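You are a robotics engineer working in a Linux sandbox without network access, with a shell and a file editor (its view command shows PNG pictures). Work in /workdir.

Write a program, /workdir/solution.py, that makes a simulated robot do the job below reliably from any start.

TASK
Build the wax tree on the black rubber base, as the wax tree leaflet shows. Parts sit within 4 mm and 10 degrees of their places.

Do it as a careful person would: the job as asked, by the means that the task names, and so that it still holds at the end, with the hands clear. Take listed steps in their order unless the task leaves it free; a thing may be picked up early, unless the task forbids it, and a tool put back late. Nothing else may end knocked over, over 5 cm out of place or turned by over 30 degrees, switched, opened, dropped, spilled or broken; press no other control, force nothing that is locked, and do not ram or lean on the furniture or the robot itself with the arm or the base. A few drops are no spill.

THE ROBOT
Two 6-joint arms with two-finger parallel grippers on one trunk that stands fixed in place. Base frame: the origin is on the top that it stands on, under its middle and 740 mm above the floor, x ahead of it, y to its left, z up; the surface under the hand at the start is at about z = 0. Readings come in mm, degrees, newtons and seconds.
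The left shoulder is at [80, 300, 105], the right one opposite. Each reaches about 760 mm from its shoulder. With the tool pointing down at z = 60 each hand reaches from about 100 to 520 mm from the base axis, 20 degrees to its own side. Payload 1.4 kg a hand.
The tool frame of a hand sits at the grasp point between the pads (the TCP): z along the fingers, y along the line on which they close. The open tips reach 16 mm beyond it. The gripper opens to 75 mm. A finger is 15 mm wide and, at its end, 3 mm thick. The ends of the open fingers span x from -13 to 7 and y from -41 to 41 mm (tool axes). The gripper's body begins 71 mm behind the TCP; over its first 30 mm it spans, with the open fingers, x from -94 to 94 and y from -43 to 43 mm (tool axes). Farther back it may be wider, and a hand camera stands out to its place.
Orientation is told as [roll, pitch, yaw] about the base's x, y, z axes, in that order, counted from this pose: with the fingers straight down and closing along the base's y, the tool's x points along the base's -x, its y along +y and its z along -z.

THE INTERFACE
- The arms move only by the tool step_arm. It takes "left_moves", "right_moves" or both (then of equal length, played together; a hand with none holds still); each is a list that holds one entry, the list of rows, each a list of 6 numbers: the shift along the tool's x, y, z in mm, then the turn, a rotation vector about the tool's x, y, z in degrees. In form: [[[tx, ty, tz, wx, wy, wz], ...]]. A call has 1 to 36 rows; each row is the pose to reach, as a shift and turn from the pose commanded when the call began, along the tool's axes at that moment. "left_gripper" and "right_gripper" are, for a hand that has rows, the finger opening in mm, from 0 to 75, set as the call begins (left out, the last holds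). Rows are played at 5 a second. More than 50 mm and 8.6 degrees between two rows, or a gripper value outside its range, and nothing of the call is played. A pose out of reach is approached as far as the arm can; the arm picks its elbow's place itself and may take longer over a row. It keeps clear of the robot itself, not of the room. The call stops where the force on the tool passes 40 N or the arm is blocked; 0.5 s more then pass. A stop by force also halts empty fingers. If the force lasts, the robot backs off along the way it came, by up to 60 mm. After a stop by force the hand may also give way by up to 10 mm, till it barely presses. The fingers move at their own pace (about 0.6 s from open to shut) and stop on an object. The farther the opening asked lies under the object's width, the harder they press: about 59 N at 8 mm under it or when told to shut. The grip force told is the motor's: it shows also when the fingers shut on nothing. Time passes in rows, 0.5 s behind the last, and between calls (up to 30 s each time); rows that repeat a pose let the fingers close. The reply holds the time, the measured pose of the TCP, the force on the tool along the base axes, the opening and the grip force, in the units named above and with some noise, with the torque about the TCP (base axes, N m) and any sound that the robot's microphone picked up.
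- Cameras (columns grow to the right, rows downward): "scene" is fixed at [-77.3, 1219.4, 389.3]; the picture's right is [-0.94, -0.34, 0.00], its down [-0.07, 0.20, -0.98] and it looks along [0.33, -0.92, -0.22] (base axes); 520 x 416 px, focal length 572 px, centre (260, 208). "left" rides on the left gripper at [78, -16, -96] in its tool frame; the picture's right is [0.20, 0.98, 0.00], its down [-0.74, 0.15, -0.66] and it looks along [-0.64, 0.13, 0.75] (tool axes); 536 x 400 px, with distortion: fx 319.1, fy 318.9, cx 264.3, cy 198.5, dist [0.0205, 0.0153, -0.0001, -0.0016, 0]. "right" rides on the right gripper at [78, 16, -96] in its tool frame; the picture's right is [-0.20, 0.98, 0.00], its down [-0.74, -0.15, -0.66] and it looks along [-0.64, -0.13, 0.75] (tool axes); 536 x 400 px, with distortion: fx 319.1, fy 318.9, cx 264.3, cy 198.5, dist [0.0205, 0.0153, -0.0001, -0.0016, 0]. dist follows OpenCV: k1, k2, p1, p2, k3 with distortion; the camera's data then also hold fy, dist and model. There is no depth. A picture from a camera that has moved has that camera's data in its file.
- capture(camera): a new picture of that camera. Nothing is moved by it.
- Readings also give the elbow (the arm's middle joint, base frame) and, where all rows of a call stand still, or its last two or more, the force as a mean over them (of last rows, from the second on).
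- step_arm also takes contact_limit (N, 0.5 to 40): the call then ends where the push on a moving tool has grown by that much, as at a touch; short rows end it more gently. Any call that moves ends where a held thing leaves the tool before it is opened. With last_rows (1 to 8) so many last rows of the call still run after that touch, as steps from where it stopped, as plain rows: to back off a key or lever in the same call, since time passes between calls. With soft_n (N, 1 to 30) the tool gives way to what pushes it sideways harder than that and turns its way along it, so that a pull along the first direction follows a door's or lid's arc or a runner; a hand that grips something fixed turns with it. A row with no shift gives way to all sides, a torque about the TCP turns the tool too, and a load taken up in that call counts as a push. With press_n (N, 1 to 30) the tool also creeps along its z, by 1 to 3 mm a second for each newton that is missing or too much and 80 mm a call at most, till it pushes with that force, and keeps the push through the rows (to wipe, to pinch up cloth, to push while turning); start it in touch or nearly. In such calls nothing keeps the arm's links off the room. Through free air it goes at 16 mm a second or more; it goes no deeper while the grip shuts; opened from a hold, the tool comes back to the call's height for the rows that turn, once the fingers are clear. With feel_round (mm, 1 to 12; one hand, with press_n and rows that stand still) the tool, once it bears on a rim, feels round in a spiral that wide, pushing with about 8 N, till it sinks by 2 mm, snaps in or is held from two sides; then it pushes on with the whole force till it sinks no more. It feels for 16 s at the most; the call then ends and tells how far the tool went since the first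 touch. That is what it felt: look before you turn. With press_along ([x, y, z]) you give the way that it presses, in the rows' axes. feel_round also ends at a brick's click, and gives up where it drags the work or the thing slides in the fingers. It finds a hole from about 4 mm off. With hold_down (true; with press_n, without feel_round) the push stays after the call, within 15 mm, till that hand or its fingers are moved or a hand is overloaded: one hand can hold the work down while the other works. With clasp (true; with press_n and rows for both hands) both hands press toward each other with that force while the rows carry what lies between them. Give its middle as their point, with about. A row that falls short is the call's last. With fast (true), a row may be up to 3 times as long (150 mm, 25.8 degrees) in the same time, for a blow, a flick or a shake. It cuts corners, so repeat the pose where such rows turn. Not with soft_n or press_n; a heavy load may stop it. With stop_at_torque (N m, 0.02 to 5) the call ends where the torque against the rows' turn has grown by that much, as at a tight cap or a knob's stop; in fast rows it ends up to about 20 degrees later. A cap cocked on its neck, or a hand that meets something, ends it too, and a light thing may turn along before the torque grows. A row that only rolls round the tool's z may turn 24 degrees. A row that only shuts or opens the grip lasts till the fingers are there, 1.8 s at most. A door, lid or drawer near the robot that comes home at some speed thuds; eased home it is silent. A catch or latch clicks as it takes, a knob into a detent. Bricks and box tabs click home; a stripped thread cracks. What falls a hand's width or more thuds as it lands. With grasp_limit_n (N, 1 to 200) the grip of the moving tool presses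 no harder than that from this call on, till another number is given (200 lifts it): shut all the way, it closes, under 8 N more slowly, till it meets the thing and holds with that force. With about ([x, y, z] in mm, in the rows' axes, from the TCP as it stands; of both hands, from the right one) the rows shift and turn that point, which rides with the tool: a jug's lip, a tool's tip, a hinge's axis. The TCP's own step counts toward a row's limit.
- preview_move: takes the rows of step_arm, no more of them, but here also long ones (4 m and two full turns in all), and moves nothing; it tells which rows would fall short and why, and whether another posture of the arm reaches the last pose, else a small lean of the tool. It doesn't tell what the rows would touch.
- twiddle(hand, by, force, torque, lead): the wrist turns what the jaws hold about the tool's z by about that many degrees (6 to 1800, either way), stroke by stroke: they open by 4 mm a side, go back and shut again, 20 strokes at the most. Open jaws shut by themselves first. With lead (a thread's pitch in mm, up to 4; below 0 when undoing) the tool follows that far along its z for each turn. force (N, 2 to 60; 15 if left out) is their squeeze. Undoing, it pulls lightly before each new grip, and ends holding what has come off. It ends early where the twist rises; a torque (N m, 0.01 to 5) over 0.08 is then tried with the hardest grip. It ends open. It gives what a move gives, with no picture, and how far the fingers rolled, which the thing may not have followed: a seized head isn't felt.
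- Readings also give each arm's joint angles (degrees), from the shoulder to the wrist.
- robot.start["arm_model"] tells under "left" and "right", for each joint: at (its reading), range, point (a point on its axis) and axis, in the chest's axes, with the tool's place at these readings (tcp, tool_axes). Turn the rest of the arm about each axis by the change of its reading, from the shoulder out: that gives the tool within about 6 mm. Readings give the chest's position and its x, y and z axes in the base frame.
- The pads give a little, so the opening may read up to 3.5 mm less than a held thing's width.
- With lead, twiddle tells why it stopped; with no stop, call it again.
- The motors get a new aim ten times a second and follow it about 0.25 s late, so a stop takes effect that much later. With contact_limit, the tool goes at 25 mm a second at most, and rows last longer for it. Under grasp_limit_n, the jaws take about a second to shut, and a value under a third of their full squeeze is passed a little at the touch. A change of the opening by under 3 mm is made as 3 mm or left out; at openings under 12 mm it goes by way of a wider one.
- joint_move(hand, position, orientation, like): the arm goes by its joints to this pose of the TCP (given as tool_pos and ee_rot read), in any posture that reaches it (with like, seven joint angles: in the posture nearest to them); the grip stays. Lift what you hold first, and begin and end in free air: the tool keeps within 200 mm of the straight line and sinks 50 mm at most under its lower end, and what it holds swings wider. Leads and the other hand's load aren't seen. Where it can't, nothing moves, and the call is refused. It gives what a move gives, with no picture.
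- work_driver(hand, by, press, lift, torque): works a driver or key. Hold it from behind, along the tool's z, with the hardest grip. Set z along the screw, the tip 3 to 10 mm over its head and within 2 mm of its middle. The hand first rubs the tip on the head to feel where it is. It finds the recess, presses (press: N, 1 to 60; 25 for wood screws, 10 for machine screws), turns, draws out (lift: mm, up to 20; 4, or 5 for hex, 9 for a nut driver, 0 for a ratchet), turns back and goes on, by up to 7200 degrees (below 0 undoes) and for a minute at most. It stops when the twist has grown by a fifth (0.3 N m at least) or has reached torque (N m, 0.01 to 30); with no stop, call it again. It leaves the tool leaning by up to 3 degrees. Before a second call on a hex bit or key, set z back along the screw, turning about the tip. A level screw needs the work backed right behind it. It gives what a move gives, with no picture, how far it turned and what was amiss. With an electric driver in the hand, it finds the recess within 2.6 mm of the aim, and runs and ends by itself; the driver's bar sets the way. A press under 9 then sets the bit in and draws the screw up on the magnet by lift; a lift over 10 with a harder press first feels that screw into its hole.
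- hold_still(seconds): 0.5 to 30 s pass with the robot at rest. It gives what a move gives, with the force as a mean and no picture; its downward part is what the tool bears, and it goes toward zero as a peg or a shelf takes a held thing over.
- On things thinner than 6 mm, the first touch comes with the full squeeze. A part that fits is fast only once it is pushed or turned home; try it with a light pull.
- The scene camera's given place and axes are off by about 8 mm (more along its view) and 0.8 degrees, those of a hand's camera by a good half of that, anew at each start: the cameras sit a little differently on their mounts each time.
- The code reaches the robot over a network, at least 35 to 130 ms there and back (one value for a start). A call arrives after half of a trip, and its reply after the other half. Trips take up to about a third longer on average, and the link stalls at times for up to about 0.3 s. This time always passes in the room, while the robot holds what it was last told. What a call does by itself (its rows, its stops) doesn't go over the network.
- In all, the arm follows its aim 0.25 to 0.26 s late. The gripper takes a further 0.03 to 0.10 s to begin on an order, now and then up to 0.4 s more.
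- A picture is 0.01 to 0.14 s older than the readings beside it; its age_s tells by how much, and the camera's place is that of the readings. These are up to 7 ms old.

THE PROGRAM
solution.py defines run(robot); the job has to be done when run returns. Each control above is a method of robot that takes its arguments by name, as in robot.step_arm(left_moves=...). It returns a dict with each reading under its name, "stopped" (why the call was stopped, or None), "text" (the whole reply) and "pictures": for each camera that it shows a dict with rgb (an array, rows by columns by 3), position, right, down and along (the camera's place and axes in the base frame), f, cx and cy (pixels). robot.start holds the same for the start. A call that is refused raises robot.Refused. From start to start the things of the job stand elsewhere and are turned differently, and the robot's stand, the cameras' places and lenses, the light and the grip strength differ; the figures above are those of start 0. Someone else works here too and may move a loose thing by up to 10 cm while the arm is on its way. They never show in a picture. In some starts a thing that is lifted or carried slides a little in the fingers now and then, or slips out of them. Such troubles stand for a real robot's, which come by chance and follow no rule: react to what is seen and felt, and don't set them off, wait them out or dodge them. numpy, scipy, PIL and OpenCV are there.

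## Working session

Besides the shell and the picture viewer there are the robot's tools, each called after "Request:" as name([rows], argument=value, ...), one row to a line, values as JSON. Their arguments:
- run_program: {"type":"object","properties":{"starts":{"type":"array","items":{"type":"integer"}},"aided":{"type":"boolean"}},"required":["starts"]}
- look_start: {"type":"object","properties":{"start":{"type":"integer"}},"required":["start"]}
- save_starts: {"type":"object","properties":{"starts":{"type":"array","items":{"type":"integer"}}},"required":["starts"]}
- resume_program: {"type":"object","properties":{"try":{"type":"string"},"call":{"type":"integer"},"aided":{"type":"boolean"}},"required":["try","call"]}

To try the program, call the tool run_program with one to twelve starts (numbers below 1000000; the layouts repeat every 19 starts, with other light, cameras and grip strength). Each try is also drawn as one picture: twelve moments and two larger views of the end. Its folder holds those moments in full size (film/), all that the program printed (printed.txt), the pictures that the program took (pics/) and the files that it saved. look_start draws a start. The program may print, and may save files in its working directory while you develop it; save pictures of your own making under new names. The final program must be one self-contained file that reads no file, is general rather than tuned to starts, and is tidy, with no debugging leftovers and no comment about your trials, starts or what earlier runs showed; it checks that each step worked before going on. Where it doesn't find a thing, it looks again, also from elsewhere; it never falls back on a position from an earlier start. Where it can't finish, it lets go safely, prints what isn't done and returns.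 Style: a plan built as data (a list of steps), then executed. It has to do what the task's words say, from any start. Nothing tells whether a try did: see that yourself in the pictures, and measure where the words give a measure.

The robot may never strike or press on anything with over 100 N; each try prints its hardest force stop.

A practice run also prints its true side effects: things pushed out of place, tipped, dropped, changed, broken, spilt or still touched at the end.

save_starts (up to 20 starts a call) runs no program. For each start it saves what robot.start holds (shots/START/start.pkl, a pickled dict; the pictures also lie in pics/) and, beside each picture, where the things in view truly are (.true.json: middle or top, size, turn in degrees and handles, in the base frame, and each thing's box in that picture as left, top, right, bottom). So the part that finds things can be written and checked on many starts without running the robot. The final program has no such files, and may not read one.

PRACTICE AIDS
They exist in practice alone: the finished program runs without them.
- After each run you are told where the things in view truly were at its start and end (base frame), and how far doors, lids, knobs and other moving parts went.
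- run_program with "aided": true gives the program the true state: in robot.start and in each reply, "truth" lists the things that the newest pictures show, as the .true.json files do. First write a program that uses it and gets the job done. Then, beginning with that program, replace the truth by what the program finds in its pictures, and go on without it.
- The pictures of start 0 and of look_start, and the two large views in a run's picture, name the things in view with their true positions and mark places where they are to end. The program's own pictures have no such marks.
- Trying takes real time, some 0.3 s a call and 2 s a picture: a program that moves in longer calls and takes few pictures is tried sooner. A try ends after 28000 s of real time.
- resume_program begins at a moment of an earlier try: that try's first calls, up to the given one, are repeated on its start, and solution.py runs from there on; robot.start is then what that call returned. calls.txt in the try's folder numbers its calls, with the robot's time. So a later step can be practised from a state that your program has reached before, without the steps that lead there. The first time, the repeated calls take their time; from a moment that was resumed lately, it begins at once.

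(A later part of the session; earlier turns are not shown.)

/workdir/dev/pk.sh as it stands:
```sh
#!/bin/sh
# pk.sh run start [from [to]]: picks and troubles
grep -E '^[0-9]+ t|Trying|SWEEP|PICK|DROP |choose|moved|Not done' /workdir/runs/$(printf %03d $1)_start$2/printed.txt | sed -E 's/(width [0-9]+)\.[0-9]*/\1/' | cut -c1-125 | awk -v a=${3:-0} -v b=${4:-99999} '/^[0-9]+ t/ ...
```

Request:
run_program(starts=[122,123,124,125,126,127,128,129,130,131,132,133], aided=true)

```text
start 122: the program ran to its end; ended at 1503 s after 1105 calls; force stops 0; side effects: none; picture: runs/067_start122/film.png
truly, at the start (base frame, mm): rubber sprue base middle [377.0, 256.0, 13.0], turned 135.0 degrees; wax sprue button middle [214.0, 349.0, 21.0], turned -143.0 degrees; wax ring pattern middle [130.0, 64.0, 24.0], turned -101.0 degrees; wax ring pattern middle [175.0, 56.0, 24.0], turned -101.0 degrees; wax ring pattern middle [220.0, 48.0, 24.0], turned -101.0 degrees; wax ring pattern middle [265.0, 39.0, 24.0], turned -101.0 degrees; wax ring pattern middle [311.0, 31.0, 24.0], turned -101.0 degrees; wax runner wheel middle [140.0, 556.0, 29.0], turned -177.0 degrees; wax crescent pattern middle [139.0, 114.0, 20.0], turned -101.0 degrees; wax crescent pattern middle [184.0, 105.0, 20.0], turned -101.0 degrees; wax crescent pattern middle [229.0, 97.0, 20.0], turned -101.0 degrees; wax crescent pattern middle [275.0, 88.0, 20.0], turned -101.0 degrees; wax crescent pattern middle [320.0, 80.0, 20.0], turned -101.0 degrees; wax runner wheel middle [497.0, 541.0, 29.0], turned -14.0 degrees; wax drop pattern middle [352.0, 416.0, 24.0], turned -89.0 degrees; wax drop pattern middle [398.0, 417.0, 24.0], turned -89.0 degrees
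truly, at the end (base frame, mm): rubber sprue base middle [377.0, 256.0, 13.0], turned 135.0 degrees; wax runner wheel middle [375.0, 259.0, 112.0], turned -151.0 degrees; wax ring pattern middle [362.0, 283.0, 60.0], turned 29.0 degrees; wax ring pattern middle [398.0, 278.0, 60.0], turned -45.0 degrees; wax ring pattern middle [404.0, 244.0, 60.0], turned 68.0 degrees; wax ring pattern middle [372.0, 225.0, 60.0], turned -6.0 degrees; wax ring pattern middle [346.0, 251.0, 60.0], turned 96.0 degrees; wax runner wheel middle [379.0, 255.0, 66.0], turned 64.0 degrees; wax crescent pattern middle [361.0, 283.0, 102.0], turned 27.0 degrees; wax crescent pattern middle [346.0, 251.0, 102.0], turned -80.0 degrees; wax crescent pattern middle [404.0, 243.0, 102.0], turned 65.0 degrees; wax crescent pattern middle [397.0, 279.0, 102.0], turned -44.0 degrees; wax crescent pattern middle [372.0, 225.0, 102.0], turned -10.0 degrees; wax runner wheel middle [374.0, 256.0, 158.0], turned -81.0 degrees; wax drop pattern middle [404.0, 242.0, 151.0], turned -118.0 degrees; wax drop pattern middle [344.0, 252.0, 151.0], turned 97.0 degrees

start 123: the program ran to its end; ended at 1994 s after 1398 calls; force stops 0; side effects: none; picture: runs/067_start123/film.png
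truly, at the start (base frame, mm): rubber sprue base middle [349.0, 256.0, 13.0], turned 74.0 degrees; wax sprue button middle [271.0, 239.0, 9.0], turned -104.0 degrees; wax runner wheel middle [137.0, 475.0, 29.0], turned 146.0 degrees; wax ring pattern middle [271.0, 60.0, 24.0], turned -90.0 degrees; wax ring pattern middle [317.0, 60.0, 24.0], turned -90.0 degrees; wax ring pattern middle [363.0, 61.0, 24.0], turned -90.0 degrees; wax ring pattern middle [409.0, 61.0, 24.0], turned -90.0 degrees; wax ring pattern middle [455.0, 61.0, 24.0], turned -90.0 degrees; wax runner wheel middle [250.0, 499.0, 29.0], turned -46.0 degrees; wax crescent pattern middle [271.0, 110.0, 20.0], turned -90.0 degrees; wax crescent pattern middle [317.0, 110.0, 20.0], turned -90.0 degrees; wax crescent pattern middle [363.0, 111.0, 20.0], turned -90.0 degrees; wax crescent pattern middle [409.0, 111.0, 20.0], turned -90.0 degrees; wax crescent pattern middle [455.0, 111.0, 20.0], turned -90.0 degrees; wax runner wheel middle [413.0, 585.0, 29.0], turned 151.0 degrees; wax drop pattern middle [248.0, 388.0, 24.0], turned -83.0 degrees
truly, at the end (base frame, mm): rubber sprue base middle [349.0, 256.0, 13.0], turned 74.0 degrees; wax sprue button middle [349.0, 256.0, 28.0], turned -41.0 degrees; wax runner wheel middle [348.0, 253.0, 112.0], turned -14.0 degrees; wax ring pattern middle [372.0, 276.0, 60.0], turned -49.0 degrees; wax ring pattern middle [341.0, 226.0, 60.0], turned -14.0 degrees; wax ring pattern middle [335.0, 285.0, 60.0], turned 18.0 degrees; wax ring pattern middle [375.0, 242.0, 60.0], turned 62.0 degrees; wax ring pattern middle [318.0, 252.0, 60.0], turned -81.0 degrees; wax runner wheel middle [345.0, 256.0, 66.0], turned -86.0 degrees; wax crescent pattern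 middle [317.0, 254.0, 102.0], turned -89.0 degrees; wax crescent pattern middle [375.0, 240.0, 102.0], turned 58.0 degrees; wax crescent pattern middle [336.0, 285.0, 102.0], turned 23.0 degrees; wax crescent pattern middle [372.0, 276.0, 102.0], turned 130.0 degrees; wax crescent pattern middle [341.0, 226.0, 102.0], turned -15.0 degrees; wax runner wheel middle [351.0, 258.0, 158.0], turned 129.0 degrees; wax drop pattern middle [316.0, 254.0, 151.0], turned 92.0 degrees

start 124: the program ran to its end; ended at 1557 s after 1329 calls; force stops 0; side effects: none; picture: runs/067_start124/film.png
truly, at the start (base frame, mm): rubber sprue base middle [424.0, -14.0, 13.0], turned 165.0 degrees; wax sprue button middle [128.0, -64.0, 21.0], turned -172.0 degrees; wax runner wheel middle [215.0, 311.0, 29.0], turned 51.0 degrees; wax ring pattern middle [256.0, -217.0, 24.0], turned -87.0 degrees; wax ring pattern middle [302.0, -215.0, 24.0], turned -87.0 degrees; wax ring pattern middle [348.0, -213.0, 24.0], turned -87.0 degrees; wax ring pattern middle [394.0, -211.0, 24.0], turned -87.0 degrees; wax ring pattern middle [440.0, -208.0, 24.0], turned -87.0 degrees; wax runner wheel middle [176.0, 154.0, 29.0], turned -105.0 degrees; wax crescent pattern middle [254.0, -167.0, 20.0], turned -87.0 degrees; wax crescent pattern middle [300.0, -165.0, 20.0], turned -87.0 degrees; wax crescent pattern middle [346.0, -163.0, 20.0], turned -87.0 degrees; wax crescent pattern middle [391.0, -161.0, 20.0], turned -87.0 degrees; wax crescent pattern middle [437.0, -159.0, 20.0], turned -87.0 degrees; wax runner wheel middle [304.0, 30.0, 29.0], turned 98.0 degrees; wax drop pattern middle [331.0, 175.0, 24.0], turned -100.0 degrees
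truly, at the end (base frame, mm): rubber sprue base middle [424.0, -14.0, 13.0], turned 165.0 degrees; wax runner wheel middle [426.0, -14.0, 158.0], turned 96.0 degrees; wax ring pattern middle [428.0, 18.0, 60.0], turned 165.0 degrees; wax runner wheel middle [421.0, -16.0, 112.0], turned -47.0 degrees; wax crescent pattern middle [401.0, -35.0, 102.0], turned 133.0 degrees; wax crescent pattern middle [453.0, -10.0, 102.0], turned -83.0 degrees; wax crescent pattern middle [430.0, 17.0, 102.0], turned 169.0 degrees; wax crescent pattern middle [436.0, -42.0, 102.0], turned -156.0 degrees; wax crescent pattern middle [397.0, 1.0, 102.0], turned -117.0 degrees; wax runner wheel middle [427.0, -13.0, 66.0], turned 97.0 degrees; wax drop pattern middle [395.0, 2.0, 151.0], turned 57.0 degrees; wax drop pattern middle [456.0, -11.0, 151.0], turned -82.0 degrees; wax drop pattern middle [438.0, -43.0, 151.0], turned -155.0 degrees; wax drop pattern middle [401.0, -35.0, 151.0], turned -47.0 degrees; wax drop pattern middle [429.0, 17.0, 151.0], turned -13.0 degrees; wax star pattern middle [424.0, -14.0, 199.0], turned 27.0 degrees

start 125: the program ran to its end; ended at 2301 s after 1523 calls; force stops 0; side effects: wax ring on the floor; picture: runs/067_start125/film.png
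truly, at the start (base frame, mm): rubber sprue base middle [334.0, -17.0, 13.0], turned 18.0 degrees; wax ring pattern middle [208.0, -306.0, 24.0], turned -67.0 degrees; wax ring pattern middle [250.0, -288.0, 24.0], turned -67.0 degrees; wax ring pattern middle [293.0, -270.0, 24.0], turned -67.0 degrees; wax ring pattern middle [335.0, -253.0, 24.0], turned -67.0 degrees; wax ring pattern middle [378.0, -235.0, 24.0], turned -67.0 degrees; wax runner wheel middle [281.0, 264.0, 29.0], turned 96.0 degrees; wax crescent pattern middle [189.0, -260.0, 20.0], turned -67.0 degrees; wax crescent pattern middle [231.0, -242.0, 20.0], turned -67.0 degrees; wax crescent pattern middle [274.0, -224.0, 20.0], turned -67.0 degrees; wax crescent pattern middle [316.0, -207.0, 20.0], turned -67.0 degrees; wax crescent pattern middle [358.0, -189.0, 20.0], turned -67.0 degrees; wax runner wheel middle [407.0, 283.0, 29.0], turned 159.0 degrees; wax drop pattern middle [258.0, 100.0, 24.0], turned -90.0 degrees; wax drop pattern middle [304.0, 100.0, 24.0], turned -90.0 degrees; wax drop pattern middle [350.0, 100.0, 24.0], turned -90.0 degrees
truly, at the end (base frame, mm): rubber sprue base middle [364.0, -42.0, 13.0], turned 54.0 degrees; wax sprue button middle [364.0, -42.0, 28.0], turned -85.0 degrees; wax runner wheel middle [364.0, -45.0, 112.0], turned 11.0 degrees; wax ring pattern middle [394.0, -47.0, 60.0], turned 78.0 degrees; wax ring pattern middle [335.0, -54.0, 60.0], turned -60.0 degrees; wax runner wheel middle [365.0, -39.0, 158.0], turned 149.0 degrees; wax crescent pattern middle [341.0, -21.0, 102.0], turned 46.0 degrees; wax crescent pattern middle [395.0, -46.0, 102.0], turned 83.0 degrees; wax crescent pattern middle [370.0, -72.0, 102.0], turned -170.0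 degrees; wax runner wheel middle [366.0, -39.0, 66.0], turned 152.0 degrees; wax drop pattern middle [394.0, -49.0, 151.0], turned -101.0 degrees; wax drop pattern middle [344.0, -20.0, 151.0], turned -136.0 degrees; wax drop pattern middle [368.0, -73.0, 151.0], turned 6.0 degrees; wax drop pattern middle [335.0, -54.0, 151.0], turned -69.0 degrees; wax drop pattern middle [382.0, -16.0, 151.0], turned -27.0 degrees; wax star pattern middle [437.0, -58.0, 24.0], turned -128.0 degrees

start 126: the program ran to its end; ended at 1453 s after 1138 calls; force stops 0; side effects: none; picture: runs/067_start126/film.png
truly, at the start (base frame, mm): rubber sprue base middle [343.0, -28.0, 13.0], turned -34.0 degrees; wax sprue button middle [463.0, -49.0, 21.0], turned 102.0 degrees; wax runner wheel middle [80.0, 148.0, 29.0], turned 94.0 degrees; wax ring pattern middle [215.0, -285.0, 24.0], turned -66.0 degrees; wax ring pattern middle [257.0, -266.0, 24.0], turned -66.0 degrees; wax ring pattern middle [299.0, -247.0, 24.0], turned -66.0 degrees; wax ring pattern middle [341.0, -228.0, 24.0], turned -66.0 degrees; wax ring pattern middle [383.0, -209.0, 24.0], turned -66.0 degrees; wax runner wheel middle [323.0, 281.0, 29.0], turned 12.0 degrees; wax crescent pattern middle [195.0, -239.0, 20.0], turned -66.0 degrees; wax crescent pattern middle [237.0, -220.0, 20.0], turned -66.0 degrees; wax crescent pattern middle [278.0, -201.0, 20.0], turned -66.0 degrees; wax crescent pattern middle [320.0, -182.0, 20.0], turned -66.0 degrees; wax crescent pattern middle [362.0, -163.0, 20.0], turned -66.0 degrees; wax runner wheel middle [580.0, 247.0, 29.0], turned -88.0 degrees; wax drop pattern middle [319.0, 143.0, 24.0], turned -87.0 degrees
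truly, at the end (base frame, mm): rubber sprue base middle [343.0, -28.0, 13.0], turned -34.0 degrees; wax runner wheel middle [344.0, -31.0, 112.0], turned 36.0 degrees; wax runner wheel middle [340.0, -27.0, 66.0], turned -109.0 degrees; wax crescent pattern middle [314.0, -18.0, 102.0], turned -104.0 degrees; wax runner wheel middle [340.0, -28.0, 158.0], turned -109.0 degrees; wax drop pattern middle [314.0, -19.0, 151.0], turned -112.0 degrees; wax drop pattern middle [343.0, 2.0, 151.0], turned -2.0 degrees; wax drop pattern middle [371.0, -21.0, 151.0], turned -74.0 degrees; wax drop pattern middle [323.0, -52.0, 151.0], turned -35.0 degrees; wax drop pattern middle [361.0, -52.0, 151.0], turned -143.0 degrees; wax star pattern middle [343.0, -28.0, 199.0], turned -144.0 degrees; wide pattern board middle [290.0, -223.0, 7.0], turned -66.0 degrees; pronged bar middle [350.0, -374.0, 9.0], turned 0.0 degrees; pronged bar middle [350.0, -430.0, 9.0], turned 0.0 degrees; narrow pattern board middle [319.0, 143.0, 7.0], turned -88.0 degrees; pronged bar middle [350.0, -486.0, 9.0], turned 0.0 degrees

start 127: the program ran to its end; ended at 1612 s after 1238 calls; force stops 0; side effects: none; picture: runs/067_start127/film.png
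truly, at the start (base frame, mm): rubber sprue base middle [349.0, 88.0, 13.0], turned -100.0 degrees; wax sprue button middle [191.0, -34.0, 21.0], turned -41.0 degrees; wax runner wheel middle [140.0, 201.0, 29.0], turned -47.0 degrees; wax ring pattern middle [182.0, -155.0, 24.0], turned -87.0 degrees; wax ring pattern middle [228.0, -153.0, 24.0], turned -87.0 degrees; wax ring pattern middle [274.0, -150.0, 24.0], turned -87.0 degrees; wax ring pattern middle [320.0, -148.0, 24.0], turned -87.0 degrees; wax runner wheel middle [232.0, 328.0, 29.0], turned 63.0 degrees; wax crescent pattern middle [179.0, -105.0, 20.0], turned -87.0 degrees; wax crescent pattern middle [225.0, -103.0, 20.0], turned -87.0 degrees; wax crescent pattern middle [271.0, -101.0, 20.0], turned -87.0 degrees; wax crescent pattern middle [317.0, -98.0, 20.0], turned -87.0 degrees; wax runner wheel middle [384.0, 316.0, 29.0], turned 95.0 degrees; wax drop pattern middle [258.0, 197.0, 24.0], turned -87.0 degrees; wax drop pattern middle [304.0, 199.0, 24.0], turned -87.0 degrees; wax drop pattern middle [350.0, 201.0, 24.0], turned -87.0 degrees
truly, at the end (base frame, mm): rubber sprue base middle [349.0, 88.0, 13.0], turned -100.0 degrees; wax sprue button middle [349.0, 88.0, 28.0], turned 1.0 degrees; wax runner wheel middle [346.0, 87.0, 158.0], turned -63.0 degrees; wax ring pattern middle [363.0, 115.0, 60.0], turned -23.0 degrees; wax ring pattern middle [327.0, 110.0, 60.0], turned -134.0 degrees; wax ring pattern middle [380.0, 84.0, 60.0], turned -105.0 degrees; wax ring pattern middle [320.0, 74.0, 60.0], turned -67.0 degrees; wax runner wheel middle [345.0, 87.0, 112.0], turned -64.0 degrees; wax crescent pattern middle [378.0, 83.0, 102.0], turned -104.0 degrees; wax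 crescent pattern middle [327.0, 112.0, 102.0], turned 48.0 degrees; wax crescent pattern middle [363.0, 115.0, 102.0], turned -28.0 degrees; wax crescent pattern middle [320.0, 75.0, 102.0], turned -66.0 degrees; wax runner wheel middle [351.0, 88.0, 66.0], turned 80.0 degrees; wax drop pattern middle [327.0, 110.0, 151.0], turned -135.0 degrees; wax drop pattern middle [379.0, 83.0, 151.0], turned -100.0 degrees; wax drop pattern middle [354.0, 59.0, 151.0], turned 5.0 degrees

start 128: the program ran to its end; ended at 1925 s after 1431 calls; force stops 1, the hardest at 40 N; side effects: none; picture: runs/067_start128/film.png
truly, at the start (base frame, mm): rubber sprue base middle [392.0, 84.0, 13.0], turned 64.0 degrees; wax sprue button middle [443.0, 400.0, 21.0], turned 79.0 degrees; wax runner wheel middle [219.0, 320.0, 29.0], turned -69.0 degrees; wax ring pattern middle [222.0, -123.0, 24.0], turned -84.0 degrees; wax ring pattern middle [268.0, -118.0, 24.0], turned -84.0 degrees; wax ring pattern middle [314.0, -113.0, 24.0], turned -84.0 degrees; wax ring pattern middle [360.0, -109.0, 24.0], turned -84.0 degrees; wax ring pattern middle [405.0, -104.0, 24.0], turned -84.0 degrees; wax runner wheel middle [345.0, 308.0, 29.0], turned 171.0 degrees; wax crescent pattern middle [217.0, -73.0, 20.0], turned -84.0 degrees; wax crescent pattern middle [263.0, -68.0, 20.0], turned -84.0 degrees; wax crescent pattern middle [309.0, -64.0, 20.0], turned -84.0 degrees; wax crescent pattern middle [354.0, -59.0, 20.0], turned -84.0 degrees; wax crescent pattern middle [400.0, -54.0, 20.0], turned -84.0 degrees; wax runner wheel middle [511.0, 370.0, 29.0], turned 71.0 degrees; wax drop pattern middle [258.0, 200.0, 24.0], turned -90.0 degrees
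truly, at the end (base frame, mm): rubber sprue base middle [392.0, 84.0, 13.0], turned 64.0 degrees; wax runner wheel middle [393.0, 87.0, 112.0], turned 146.0 degrees; wax ring pattern middle [261.0, -111.0, 32.0], turned -93.0 degrees; wax ring pattern middle [270.0, -119.0, 24.0], turned -84.0 degrees; wax ring pattern middle [363.0, 73.0, 60.0], turned -69.0 degrees; wax ring pattern middle [393.0, 54.0, 60.0], turned -178.0 degrees; wax runner wheel middle [395.0, 84.0, 66.0], turned 75.0 degrees; wax crescent pattern middle [363.0, 74.0, 102.0], turned -68.0 degrees; wax crescent pattern middle [373.0, 110.0, 102.0], turned -142.0 degrees; wax crescent pattern middle [392.0, 54.0, 102.0], turned -178.0 degrees; wax runner wheel middle [392.0, 82.0, 158.0], turned 3.0 degrees; wax drop pattern middle [393.0, 55.0, 151.0], turned 2.0 degrees; wax drop pattern middle [371.0, 108.0, 151.0], turned 37.0 degrees; wax drop pattern middle [423.0, 76.0, 151.0], turned -105.0 degrees; wax drop pattern middle [362.0, 75.0, 151.0], turned -67.0 degrees; wax star pattern middle [392.0, 85.0, 199.0], turned 145.0 degrees

start 129: the program ran to its end; ended at 1614 s after 1269 calls; force stops 0; side effects: none; picture: runs/067_start129/film.png
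truly, at the start (base frame, mm): rubber sprue base middle [361.0, -64.0, 13.0], turned 62.0 degrees; wax sprue button middle [180.0, -46.0, 21.0], turned -107.0 degrees; wax runner wheel middle [169.0, 235.0, 29.0], turned -19.0 degrees; wax ring pattern middle [185.0, -277.0, 24.0], turned -79.0 degrees; wax ring pattern middle [230.0, -269.0, 24.0], turned -79.0 degrees; wax ring pattern middle [276.0, -260.0, 24.0], turned -79.0 degrees; wax ring pattern middle [321.0, -252.0, 24.0], turned -79.0 degrees; wax ring pattern middle [366.0, -243.0, 24.0], turned -79.0 degrees; wax runner wheel middle [362.0, 285.0, 29.0], turned -110.0 degrees; wax crescent pattern middle [266.0, -211.0, 20.0], turned -79.0 degrees; wax crescent pattern middle [312.0, -203.0, 20.0], turned -79.0 degrees; wax crescent pattern middle [357.0, -194.0, 20.0], turned -79.0 degrees; wax runner wheel middle [521.0, 291.0, 29.0], turned -105.0 degrees; wax drop pattern middle [176.0, 68.0, 24.0], turned -86.0 degrees; wax drop pattern middle [222.0, 70.0, 24.0], turned -86.0 degrees; wax drop pattern middle [268.0, 73.0, 24.0], turned -86.0 degrees
truly, at the end (base frame, mm): rubber sprue base middle [361.0, -64.0, 13.0], turned 62.0 degrees; wax sprue button middle [361.0, -64.0, 28.0], turned 176.0 degrees; wax runner wheel middle [358.0, -66.0, 158.0], turned -60.0 degrees; wax ring pattern middle [367.0, -94.0, 60.0], turned -169.0 degrees; wax ring pattern middle [337.0, -43.0, 60.0], turned -136.0 degrees; wax ring pattern middle [375.0, -36.0, 60.0], turned -25.0 degrees; wax ring pattern middle [333.0, -79.0, 60.0], turned 119.0 degrees; wax ring pattern middle [392.0, -70.0, 60.0], turned 81.0 degrees; wax runner wheel middle [362.0, -61.0, 66.0], turned 154.0 degrees; wax crescent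 pattern middle [376.0, -38.0, 102.0], turned -29.0 degrees; wax crescent pattern middle [333.0, -78.0, 102.0], turned -62.0 degrees; wax crescent pattern middle [392.0, -69.0, 102.0], turned -101.0 degrees; wax crescent pattern middle [367.0, -95.0, 102.0], turned 9.0 degrees; wax crescent pattern middle [338.0, -43.0, 102.0], turned -134.0 degrees; wax runner wheel middle [359.0, -62.0, 112.0], turned -135.0 degrees; wax drop pattern middle [391.0, -67.0, 151.0], turned -96.0 degrees

start 130: the program ran to its end; ended at 2102 s after 1413 calls; force stops 1, the hardest at 40 N; side effects: none; picture: runs/067_start130/film.png
truly, at the start (base frame, mm): rubber sprue base middle [337.0, 183.0, 13.0], turned -86.0 degrees; wax sprue button middle [427.0, 229.0, 21.0], turned 10.0 degrees; wax runner wheel middle [276.0, 382.0, 29.0], turned 13.0 degrees; wax ring pattern middle [252.0, 19.0, 24.0], turned -91.0 degrees; wax ring pattern middle [298.0, 18.0, 24.0], turned -91.0 degrees; wax ring pattern middle [344.0, 17.0, 24.0], turned -91.0 degrees; wax ring pattern middle [390.0, 17.0, 24.0], turned -91.0 degrees; wax ring pattern middle [436.0, 16.0, 24.0], turned -91.0 degrees; wax runner wheel middle [97.0, 451.0, 29.0], turned -125.0 degrees; wax crescent pattern middle [253.0, 69.0, 20.0], turned -91.0 degrees; wax crescent pattern middle [299.0, 68.0, 20.0], turned -91.0 degrees; wax crescent pattern middle [345.0, 67.0, 20.0], turned -91.0 degrees; wax crescent pattern middle [391.0, 67.0, 20.0], turned -91.0 degrees; wax crescent pattern middle [437.0, 66.0, 20.0], turned -91.0 degrees; wax runner wheel middle [438.0, 407.0, 29.0], turned -117.0 degrees; wax drop pattern middle [258.0, 300.0, 24.0], turned -90.0 degrees
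truly, at the end (base frame, mm): rubber sprue base middle [337.0, 183.0, 13.0], turned -86.0 degrees; wax sprue button middle [337.0, 184.0, 28.0], turned -88.0 degrees; wax runner wheel middle [339.0, 182.0, 66.0], turned 50.0 degrees; wax ring pattern middle [360.0, 163.0, 60.0], turned 50.0 degrees; wax ring pattern middle [323.0, 156.0, 60.0], turned -27.0 degrees; wax ring pattern middle [306.0, 186.0, 60.0], turned -93.0 degrees; wax ring pattern middle [331.0, 215.0, 60.0], turned 18.0 degrees; wax runner wheel middle [339.0, 181.0, 158.0], turned 50.0 degrees; wax crescent pattern middle [329.0, 214.0, 102.0], turned 13.0 degrees; wax crescent pattern middle [305.0, 186.0, 102.0], turned -95.0 degrees; wax crescent pattern middle [360.0, 163.0, 102.0], turned -130.0 degrees; wax crescent pattern middle [363.0, 199.0, 102.0], turned -59.0 degrees; wax crescent pattern middle [324.0, 155.0, 102.0], turned -25.0 degrees; wax runner wheel middle [336.0, 186.0, 112.0], turned -166.0 degrees; wax drop pattern middle [305.0, 186.0, 151.0], turned 85.0 degrees; wax drop pattern middle [362.0, 164.0, 151.0], turned 45.0 degrees

start 131: the program ran to its end; ended at 1307 s after 1108 calls; force stops 0; side effects: none; picture: runs/067_start131/film.png
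truly, at the start (base frame, mm): rubber sprue base middle [339.0, -37.0, 13.0], turned -96.0 degrees; wax sprue button middle [147.0, -43.0, 21.0], turned -138.0 degrees; wax runner wheel middle [251.0, 301.0, 29.0], turned -81.0 degrees; wax ring pattern middle [268.0, -273.0, 24.0], turned -92.0 degrees; wax ring pattern middle [314.0, -274.0, 24.0], turned -92.0 degrees; wax ring pattern middle [360.0, -276.0, 24.0], turned -92.0 degrees; wax ring pattern middle [406.0, -277.0, 24.0], turned -92.0 degrees; wax ring pattern middle [452.0, -279.0, 24.0], turned -92.0 degrees; wax runner wheel middle [452.0, -37.0, 29.0], turned -175.0 degrees; wax crescent pattern middle [270.0, -223.0, 20.0], turned -92.0 degrees; wax crescent pattern middle [316.0, -224.0, 20.0], turned -92.0 degrees; wax crescent pattern middle [362.0, -226.0, 20.0], turned -92.0 degrees; wax crescent pattern middle [408.0, -227.0, 20.0], turned -92.0 degrees; wax crescent pattern middle [454.0, -229.0, 20.0], turned -92.0 degrees; wax runner wheel middle [444.0, 302.0, 29.0], turned -14.0 degrees; wax drop pattern middle [166.0, 71.0, 24.0], turned -75.0 degrees
truly, at the end (base frame, mm): rubber sprue base middle [339.0, -37.0, 13.0], turned -96.0 degrees; wax runner wheel middle [337.0, -39.0, 66.0], turned -36.0 degrees; wax ring pattern middle [359.0, -61.0, 60.0], turned -146.0 degrees; wax runner wheel middle [338.0, -33.0, 158.0], turned -179.0 degrees; wax crescent pattern middle [368.0, -27.0, 102.0], turned -72.0 degrees; wax crescent pattern middle [321.0, -63.0, 102.0], turned 142.0 degrees; wax crescent pattern middle [357.0, -62.0, 102.0], turned -142.0 degrees; wax runner wheel middle [337.0, -39.0, 112.0], turned -36.0 degrees; wax drop pattern middle [358.0, -60.0, 151.0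], turned -144.0 degrees; wax drop pattern middle [308.0, -27.0, 151.0], turned -109.0 degrees; wax drop pattern middle [321.0, -63.0, 151.0], turned -34.0 degrees; wax drop pattern middle [367.0, -28.0, 151.0], turned -71.0 degrees; wax drop pattern middle [336.0, -4.0, 151.0], turned 2.0 degrees; wax star pattern middle [338.0, -37.0, 199.0], turned -73.0 degrees; pronged bar middle [350.0, -374.0, 9.0], turned 0.0 degrees; wide pattern board middle [362.0, -251.0, 7.0], turned -92.0 degrees

start 132: the program ran to its end; ended at 1686 s after 1394 calls; force stops 0; side effects: none; picture: runs/067_start132/film.png
truly, at the start (base frame, mm): rubber sprue base middle [381.0, -15.0, 13.0], turned 25.0 degrees; wax sprue button middle [220.0, -135.0, 21.0], turned -86.0 degrees; wax runner wheel middle [204.0, 234.0, 29.0], turned -70.0 degrees; wax ring pattern middle [280.0, -227.0, 24.0], turned -84.0 degrees; wax ring pattern middle [326.0, -222.0, 24.0], turned -84.0 degrees; wax ring pattern middle [372.0, -217.0, 24.0], turned -84.0 degrees; wax ring pattern middle [418.0, -212.0, 24.0], turned -84.0 degrees; wax ring pattern middle [463.0, -207.0, 24.0], turned -84.0 degrees; wax runner wheel middle [382.0, 280.0, 29.0], turned -87.0 degrees; wax crescent pattern middle [275.0, -177.0, 20.0], turned -84.0 degrees; wax crescent pattern middle [321.0, -172.0, 20.0], turned -84.0 degrees; wax crescent pattern middle [366.0, -167.0, 20.0], turned -84.0 degrees; wax crescent pattern middle [412.0, -162.0, 20.0], turned -84.0 degrees; wax crescent pattern middle [458.0, -157.0, 20.0], turned -84.0 degrees; wax runner wheel middle [550.0, 281.0, 29.0], turned 168.0 degrees; wax drop pattern middle [237.0, 114.0, 24.0], turned -86.0 degrees
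truly, at the end (base frame, mm): rubber sprue base middle [381.0, -15.0, 13.0], turned 25.0 degrees; wax ring pattern middle [396.0, -40.0, 60.0], turned -147.0 degrees; wax runner wheel middle [381.0, -12.0, 66.0], turned 176.0 degrees; wax runner wheel middle [384.0, -15.0, 158.0], turned 103.0 degrees; wax drop pattern middle [397.0, -40.0, 151.0], turned -150.0 degrees; wax drop pattern middle [411.0, -7.0, 151.0], turned -81.0 degrees; wax drop pattern middle [360.0, -39.0, 151.0], turned -42.0 degrees; wax drop pattern middle [383.0, 15.0, 151.0], turned 176.0 degrees; wax star pattern middle [381.0, -16.0, 199.0], turned 137.0 degrees; pronged bar middle [350.0, -374.0, 9.0], turned 0.0 degrees; pronged bar middle [350.0, -430.0, 9.0], turned 0.0 degrees; wide pattern board middle [371.0, -192.0, 7.0], turned -84.0 degrees; narrow pattern board middle [329.0, 119.0, 7.0], turned -86.0 degrees; pronged bar middle [350.0, -486.0, 9.0], turned 0.0 degrees; sprue block middle [225.0, -30.0, 9.0], turned -90.0 degrees; plating rack frame middle [390.0, -660.0, 108.0], turned -90.0 degrees

start 133: the program ran to its end; ended at 1734 s after 1394 calls; force stops 0; side effects: none; picture: runs/067_start133/film.png
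truly, at the start (base frame, mm): rubber sprue base middle [385.0, 41.0, 13.0], turned 142.0 degrees; wax sprue button middle [147.0, 178.0, 21.0], turned -57.0 degrees; wax runner wheel middle [281.0, 267.0, 29.0], turned -57.0 degrees; wax ring pattern middle [292.0, -172.0, 24.0], turned -96.0 degrees; wax ring pattern middle [338.0, -177.0, 24.0], turned -96.0 degrees; wax ring pattern middle [384.0, -181.0, 24.0], turned -96.0 degrees; wax ring pattern middle [430.0, -186.0, 24.0], turned -96.0 degrees; wax ring pattern middle [475.0, -190.0, 24.0], turned -96.0 degrees; wax runner wheel middle [416.0, 433.0, 29.0], turned -86.0 degrees; wax crescent pattern middle [343.0, -127.0, 20.0], turned -96.0 degrees; wax crescent pattern middle [389.0, -132.0, 20.0], turned -96.0 degrees; wax crescent pattern middle [435.0, -136.0, 20.0], turned -96.0 degrees; wax crescent pattern middle [480.0, -141.0, 20.0], turned -96.0 degrees; wax runner wheel middle [419.0, 335.0, 29.0], turned -81.0 degrees; wax drop pattern middle [244.0, 166.0, 24.0], turned -87.0 degrees; wax drop pattern middle [290.0, 169.0, 24.0], turned -87.0 degrees
truly, at the end (base frame, mm): rubber sprue base middle [385.0, 41.0, 13.0], turned 142.0 degrees; wax runner wheel middle [383.0, 39.0, 66.0], turned -31.0 degrees; wax ring pattern middle [405.0, 18.0, 60.0], turned 42.0 degrees; wax runner wheel middle [384.0, 44.0, 158.0], turned -175.0 degrees; wax crescent pattern middle [368.0, 15.0, 102.0], turned 149.0 degrees; wax crescent pattern middle [404.0, 17.0, 102.0], turned -140.0 degrees; wax runner wheel middle [382.0, 42.0, 112.0], turned -104.0 degrees; wax drop pattern middle [405.0, 18.0, 151.0], turned -141.0 degrees; wax drop pattern middle [354.0, 48.0, 151.0], turned -103.0 degrees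; wax drop pattern middle [413.0, 53.0, 151.0], turned -66.0 degrees; wax drop pattern middle [369.0, 15.0, 151.0], turned -30.0 degrees; wax drop pattern middle [382.0, 72.0, 151.0], turned 3.0 degrees; wax star pattern middle [385.0, 41.0, 199.0], turned 150.0 degrees; pronged bar middle [350.0, -330.0, 9.0], turned 0.0 degrees; pronged bar middle [350.0, -274.0, 9.0], turned 0.0 degrees; pronged bar middle [350.0, -386.0, 9.0], turned 0.0 degrees
```

```bash
cd /workdir/dev; for s in 122 123 124 125 126 127 128 129 130 131 132 133; do echo "== $s: drops $(grep -c '!! DROP' ../runs/067_start$s/printed.txt) $(grep -E 'Not done|stands as|Traceback' ../runs/067_start$s/printed.txt | tr '\n' ' ')"; grep TREE ../runs/067_start$s/printed.txt | tail -1; grep 'Trying' ../runs/067_start$s/printed.txt | sort | uniq -c; done; OMP_NUM_THREADS=1 python judge.py 67
```

```text
== 122: drops 5 The wax tree stands as the leaflet shows it. 
TREE bu +0/0 | wh -3/0 | ri +2/0 -3/0 +3/0 +3/7 -1/1 | wh +1/0 | cr -1/0 -3/0 +0/0 -1/0 -2/0 | wh -1/1 | dr -1/5 +2/0 -0/0 +1/1 -1/0 | st +2/0
      5 Trying again: dropped on purpose.
== 123: drops 5 The wax tree stands as the leaflet shows it. 
TREE bu -0/0 | wh -1/0 | ri -0/1 +5/8 +1/0 -4/8 +5/8 | wh +0/0 | cr +1/0 -3/0 -1/0 +0/0 -1/0 | wh -1/0 | dr -1/3 +1/5 -2/0 +1/2 -2/9 | st -0/0
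      5 Trying again: dropped on purpose.
      1 Trying again: stopped in row 2 (left hand): the held thing left the tool; the commanded pose is now the measured one.
      1 Trying again: the crescent is not where it should be.
      1 Trying again: the fingers did not close on the star.
      1 Trying again: the star is not where it should be.
== 124: drops 5 The wax tree stands as the leaflet shows it. 
TREE bu -0/0 | wh +2/0 | ri -0/7 +2/1 -4/6 -2/0 -0/7 | wh -0/0 | cr -1/0 -0/7 +0/0 +2/0 +0/0 | wh -1/0 | dr +1/6 +3/6 +3/2 -4/6 +1/0 | st +1/0
      5 Trying again: dropped on purpose.
      1 Trying again: the drop is not where it should be.
== 125: drops 5 Not done: set the rings into the first wheel. Not done: set the star on top. 
TREE bu -0/0 | wh -2/0 | ri +3/8 -2/1 +2/0 -0/1 | wh +3/0 | cr +2/0 -1/0 -0/0 -2/7 -1/0 | wh -3/0 | dr +3/0 +4/7 +3/7 -1/1 +2/8
      5 Trying again: dropped on purpose.
      3 Trying again: no way is seen to set the rings into the first wheel.
      3 Trying again: no way is seen to set the star on top.
      1 Trying again: the ring is not where it should be.
      1 Trying again: the wheel is not where it should be.
== 126: drops 5 The wax tree stands as the leaflet shows it. 
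TREE bu -0/0 | wh +3/0 | ri -2/0 +1/0 +1/0 +3/0 -1/0 | wh +1/0 | cr +0/0 +2/0 +2/0 +2/8 +5/7 | wh -0/0 | dr +2/5 +1/7 -1/5 -0/1 -3/0 | st +0/0
      5 Trying again: dropped on purpose.
== 127: drops 5 The wax tree stands as the leaflet shows it. 
TREE bu +0/0 | wh +3/0 | ri +5/8 -5/7 +6/1 +1/1 -2/0 | wh -1/0 | cr +4/8 -1/0 -1/0 -4/0 +0/0 | wh +1/0 | dr -3/7 -0/0 -2/0 +0/0 -0/6 | st -1/0
      5 Trying again: dropped on purpose.
      1 Trying again: the ring is not where it should be.
== 128: drops 4 Not done: set the rings into the first wheel. 
TREE bu +0/0 | wh +1/0 | ri +1/0 -0/0 -0/0 | wh -1/0 | cr +1/0 +2/0 +0/0 -1/0 -1/0 | wh +1/0 | dr +4/4 -0/0 +1/6 +0/6 -0/7 | st +0/1
      4 Trying again: dropped on purpose.
      3 Trying again: no way is seen to set the rings into the first wheel.
      1 Trying again: stopped in row 2 (left hand): the force on the tool passed its limit at 40 N (the readings are from after the stop); the commanded pose is now the measured one.
      1 Trying again: the drop is not where it should be.
      1 Trying again: the wheel is not where it should be.
== 129: drops 4 The wax tree stands as the leaflet shows it. 
TREE bu +0/1 | wh -1/0 | ri -1/0 +1/0 +1/0 +0/8 +1/0 | wh -2/0 | cr +1/0 -0/0 -2/0 -1/2 +0/7 | wh +0/0 | dr -1/6 +1/9 -0/0 +1/6 +1/6 | st -2/0
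      4 Trying again: dropped on purpose.
      2 Trying again: the crescent is not where it should be.
      1 Trying again: the fingers did not close on the star.
== 130: drops 4 The wax tree stands as the leaflet shows it. 
TREE bu -0/0 | wh -0/0 | ri +1/0 -4/8 +4/7 +1/0 -4/8 | wh +0/0 | cr -2/0 +0/0 -0/1 -1/0 -1/0 | wh +1/0 | dr -1/1 -0/0 +2/6 -2/5 +1/1 | st -0/1
      4 Trying again: dropped on purpose.
      1 Trying again: stopped in row 1 (left hand): the force on the tool passed its limit at 40 N (the readings are from after the stop); the commanded pose is now the measured one.
      1 Trying again: the crescent is not where it should be.
      1 Trying again: the crescent sits badly in the hand.
      1 Trying again: the star sits badly in the hand.
== 131: drops 5 The wax tree stands as the leaflet shows it. 
TREE bu -0/0 | wh +1/0 | ri +0/7 +4/1 -1/0 +4/8 -2/0 | wh -0/0 | cr -2/7 +2/0 +0/0 +2/1 -1/6 | wh +1/0 | dr +2/6 -1/6 -1/5 +1/4 -2/0 | st -1/0
      5 Trying again: dropped on purpose.
== 132: drops 5 The wax tree stands as the leaflet shows it. 
TREE bu -0/0 | wh +0/0 | ri -1/0 -0/7 +2/7 +4/5 +1/0 | wh -2/0 | cr +2/0 +0/0 +1/0 +1/0 +3/0 | wh +0/0 | dr -2/0 -2/7 -2/7 +0/0 +4/8 | st -2/0
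      5 Trying again: dropped on purpose.
      1 Trying again: stopped in row 3 (left hand): the held thing left the tool; the commanded pose is now the measured one.
      1 Trying again: the drop is not where it should be.
      1 Trying again: the fingers did not close on the drop.
      1 Trying again: the left hand does not come to rest at its goal.
== 133: drops 5 The wax tree stands as the leaflet shows it. 
TREE bu +0/0 | wh +2/0 | ri +1/1 -3/0 -2/0 -0/0 +2/8 | wh -1/0 | cr +2/0 +0/0 -1/0 +0/0 +2/0 | wh -1/0 | dr +1/0 -1/1 -2/0 +2/0 -1/0 | st +1/0
      5 Trying again: dropped on purpose.
      1 Trying again: the fingers did not close on the ring.
      3 Trying again: the ring sits badly in the hand.
067_start122 wh2 +1/0 | wh3 -1/0 | ri -4/0 +2/0 +4/8 -1/0 +1/0 | cr -1/0 -3/0 +0/1 -1/0 -2/0 | dr +1/0 -1/0 -1/0
067_start123 wh2 +0/0 | wh3 -1/0 | ri +5/8 +0/0 +4/8 +1/0 -4/8 | cr -3/0 -1/0 +0/0 +0/0 +1/0 | dr -1/7
067_start124 wh2 +0/0 | wh3 -1/0 | ri +2/8 +0/7 +2/0 -4/8 -2/0 | cr +0/0 -1/0 +0/7 +0/0 +2/0 | dr +0/7 -3/7
067_start125 wh2 +3/0 | wh3 -3/0 | ri +4/8 -5/7 -2/0 +2/0 +0/0 | cr +1/0 -1/0 +0/0 -2/7 -1/0 | dr +1/8 +2/0 +3/7
067_start126 wh2 +1/0 | wh3 +0/0 | ri +1/0 +1/0 +3/0 +0/0 -2/0 | cr +0/0 +2/0 +1/0 +2/8 +4/7 | dr -3/0
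067_start127 wh2 +0/0 | wh3 +1/0 | ri -3/0 +4/8 -5/8 +5/0 +2/0 | cr -2/1 -1/4 -4/0 +0/1 +4/8 | dr -4/7 -1/0 +0/2
067_start128 wh2 -1/0 | wh3 +0/0 | ri +0/0 -1/0 +0/0 | cr +2/0 +0/0 -1/0 -2/0 +0/0 | dr -1/4
067_start129 wh2 -1/0 | wh3 +2/0 | ri +1/1 +1/1 -1/7 +1/1 -2/8 | cr +1/1 +0/7 -2/0 -2/6 +1/8 | dr +0/4
067_start130 wh2 +0/0 | wh3 +0/0 | ri -5/8 +0/0 -5/8 +4/8 +1/0 | cr -3/0 +0/0 -1/0 -1/0 -1/0 | dr -1/0
067_start131 wh2 +0/0 | wh3 +1/0 | ri -2/0 -2/8 +3/1 -1/0 +5/8 | cr -2/8 +2/1 +0/1 +2/0 -1/7 | dr -1/8
067_start132 wh2 -3/0 | wh3 -1/0 | ri -5/8 +1/7 +4/8 +0/0 -2/0 | cr +1/0 +1/0 +2/0 +3/0 +3/0 | dr -1/7
067_start133 wh2 -1/0 | wh3 +0/0 | ri +5/8 +1/0 -3/0 -2/0 +0/0 | cr +1/0 +0/0 -1/0 +0/0 +1/0 | dr -2/1
```

```bash
cd /workdir/dev; sh pk.sh 67 125 | cut -c1-150 | grep -v "^PICK.*l0\.[0-9] " ; echo; sh pk.sh 67 128 | cut -c1-150| grep -v "^PICK.*l0\.[0-9] "; echo;  sh pk.sh 67 130 | cut -c1-150| grep -v "^PICK.*l0\.[0-9] "
```

```text
115 Trying again: the wheel is not where it should be. 
137    !! DROP 137 wheel [395.24 281.04  53.08] 
137 Trying again: dropped on purpose. 
250    !! DROP 251 ring [ 285.43 -270.61   58.28] 
250 Trying again: dropped on purpose. 
PICK 261 right ring(285.8,-269.4,16.8 y112 l86.2 e2 m0) width 22 tilt 59 53 2.9
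304 Trying again: the ring is not where it should be. 
338    !! SWEEP 338 ring(252.1,8.3,1.2 y80 l52.8 e2 m0) ('inf', 'left', array([236.,  18.,  18.]), array([330.,  18.,  18.]), 45) 
PICK 338 left ring(252.1,8.3,1.2 y80 l52.8 e2 m0) width 22 tilt 92 109 relay
348    !! moved 349 rubber sprue base [334. -17.  13.] [364. -42.  13.] 
PICK 362 left ring(324.8,289.9,1.1 y177 l84.8 e5 m0) width 22 tilt 54 45 13.8
403    !! SWEEP 403 ring(405.1,-120.0,3.3 y-88 l86.6 e2 m0) (-28, 'right', array([ 410., -115.,   18.]), array([ 315., -140.,   1 
PICK 414 left ring(332.8,-131.7,2.9 y-55 l86.6 e2 m0) width 23 tilt -66 96 relay
603 Trying again: no way is seen to set the rings into the first wheel. 
655 Trying again: no way is seen to set the rings into the first wheel. 
707 Trying again: no way is seen to set the rings into the first wheel. 
914    !! DROP 915 crescent [ 309.11 -206.42   57.8 ] 
914 Trying again: dropped on purpose. 
PICK 939 right crescent(323.2,-200.7,17.4 y-69 l87.4 e2 m0) width 23 tilt -87 54 relay
PICK 959 right crescent(265.6,-114.8,3.6 y21 l86.7 e3 m0) width 23 tilt 61 45 9.9
1162    !! DROP 1163 drop [252.16 102.69  59.69] 
1162 Trying again: dropped on purpose. 
1240    !! DROP 1241 drop [298.74 102.45  58.82] 
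1240 Trying again: dropped on purpose. 
1450 Trying again: no way is seen to set the star on top. inf 0.2
1474 Trying again: no way is seen to set the star on top. inf 0.2
1498 Trying again: no way is seen to set the star on top. inf 0.2
1521 Not done: set the rings into the first wheel. 
1521 Not done: set the star on top. 

249    !! DROP 251 ring [ 251.82 -105.43   65.7 ] 
249 Trying again: dropped on purpose. 
382 Trying again: no way is seen to set the rings into the first wheel. 
440 Trying again: no way is seen to set the rings into the first wheel. 
494 Trying again: no way is seen to set the rings into the first wheel. 
786    !! DROP 789 wheel [489.44 312.13  86.43] 
786 Trying again: dropped on purpose. 
817 Trying again: the wheel is not where it should be. 
910    !! DROP 911 drop [259.11 200.42  58.82] 
910 Trying again: dropped on purpose. 
948 Trying again: the drop is not where it should be. 
PICK 973 left drop(351.8,198.3,5.1 y90 l8.4 e14 m0) width 17 tilt 30 33 0.5
PICK 1011 left drop(306.0,199.1,5.2 y90 l8.6 e17 m0) width 6 tilt 35 13 0.4
1094    !! DROP 1095 drop [444.89 196.66  58.16] 
1094 Trying again: dropped on purpose. 
PICK 1123 left drop(440.5,209.4,16.6 y-80 l89.6 e3 m0) width 17 tilt -90 62 relay
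PICK 1153 left drop(320.7,281.0,3.6 y-170 l87.1 e5 m0) width 17 tilt -87 95 relay
1169 Trying again: stopped in row 2 (left hand): the force on the tool passed its limit at 40 N (the readings are from after the s 
PICK 1199 left drop(333.3,283.2,3.2 y-164 l88.4 e7 m0) width 17 tilt 60 59 9.4
PICK 1274 left drop(397.7,198.0,5.1 y90 l8.6 e18 m0) width 6 tilt 30 12 0.0
PICK 1315 left drop(257.9,199.4,5.1 y88 l10.3 e13 m0) width 6 tilt 35 12 0.0
1428 Not done: set the rings into the first wheel. 

85    !! DROP 86 button [411.24 215.86  56.34] 
85 Trying again: dropped on purpose. 
342    !! DROP 344 ring [341.73  67.6   88.25] 
342 Trying again: dropped on purpose. 
PICK 368 left ring(340.5,68.5,13.1 y103 l1.8 e2 m0) width 6 tilt 15 9 0.2
PICK 406 left ring(266.1,17.4,4.9 y91 l8.0 e12 m0) width 6 tilt 20 9 0.1
PICK 454 left ring(329.5,149.3,41.1 y169 l7.1 e15 m0) width 6 tilt 12 
558    !! SWEEP 558 crescent(326.5,112.0,30.5 y95 l178.9 e2 m0) (55, 'right', array([343., 105.,  19.]), array([270., 105.,  19.] 
PICK 603 left crescent(262.7,55.1,17.4 y-129 l89.9 e7 m0) width 23 tilt -90 53 relay
PICK 663 left crescent(225.1,384.8,3.0 y-159 l88.4 e8 m0) width 23 tilt 61 43 22.1
PICK 712 left crescent(448.6,50.3,17.4 y-121 l90.2 e11 m0) width 22 tilt -80 65 relay
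PICK 735 left crescent(325.6,387.6,3.3 y-151 l90.3 e11 m0) width 23 tilt 63 45 18.2
PICK 772 left crescent(254.7,125.6,1.1 y49 l78.9 e2 m0) width 21 tilt 109 69 relay
784 Trying again: stopped in row 1 (left hand): the force on the tool passed its limit at 40 N (the readings are from after the s 
PICK 792 right crescent(254.8,125.6,1.1 y49 l78.9 e2 m0) width 22 tilt -59 84 relay
798 Trying again: the crescent is not where it should be. 
PICK 820 left crescent(257.7,124.2,2.9 y45 l87.9 e2 m0) width 22 tilt 77 69 relay
PICK 847 left crescent(224.1,377.8,1.8 y-165 l82.2 e4 m0) width 23 tilt 58 47 11.5
PICK 888 left crescent(402.9,67.9,4.7 y141 l2.7 e16 m0) width 6 tilt -5 76 0.0
907 Trying again: the crescent sits badly in the hand. 
PICK 925 left crescent(219.3,393.4,1.2 y138 l67.0 e2 m0) width 5 tilt 67 29 relay
PICK 945 left crescent(212.6,505.6,4.9 y117 l70.5 e3 m0) width 6 tilt 38 13 12.6
PICK 983 left crescent(451.4,64.4,5.4 y27 l10.8 e14 m0) width 6 tilt 15 16 0.0
1000    !! DROP 1001 crescent [452.43  65.49  66.08] 
1000 Trying again: dropped on purpose. 
1347 Trying again: the star sits badly in the hand. 
1352    !! DROP 1353 star [237.12 -25.49  95.58] 
1352 Trying again: dropped on purpose. 
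PICK 1361 right star(264.6,-17.6,12.1 y32 l100.7 e2 m0) width 30 tilt 73 59 0.1
```

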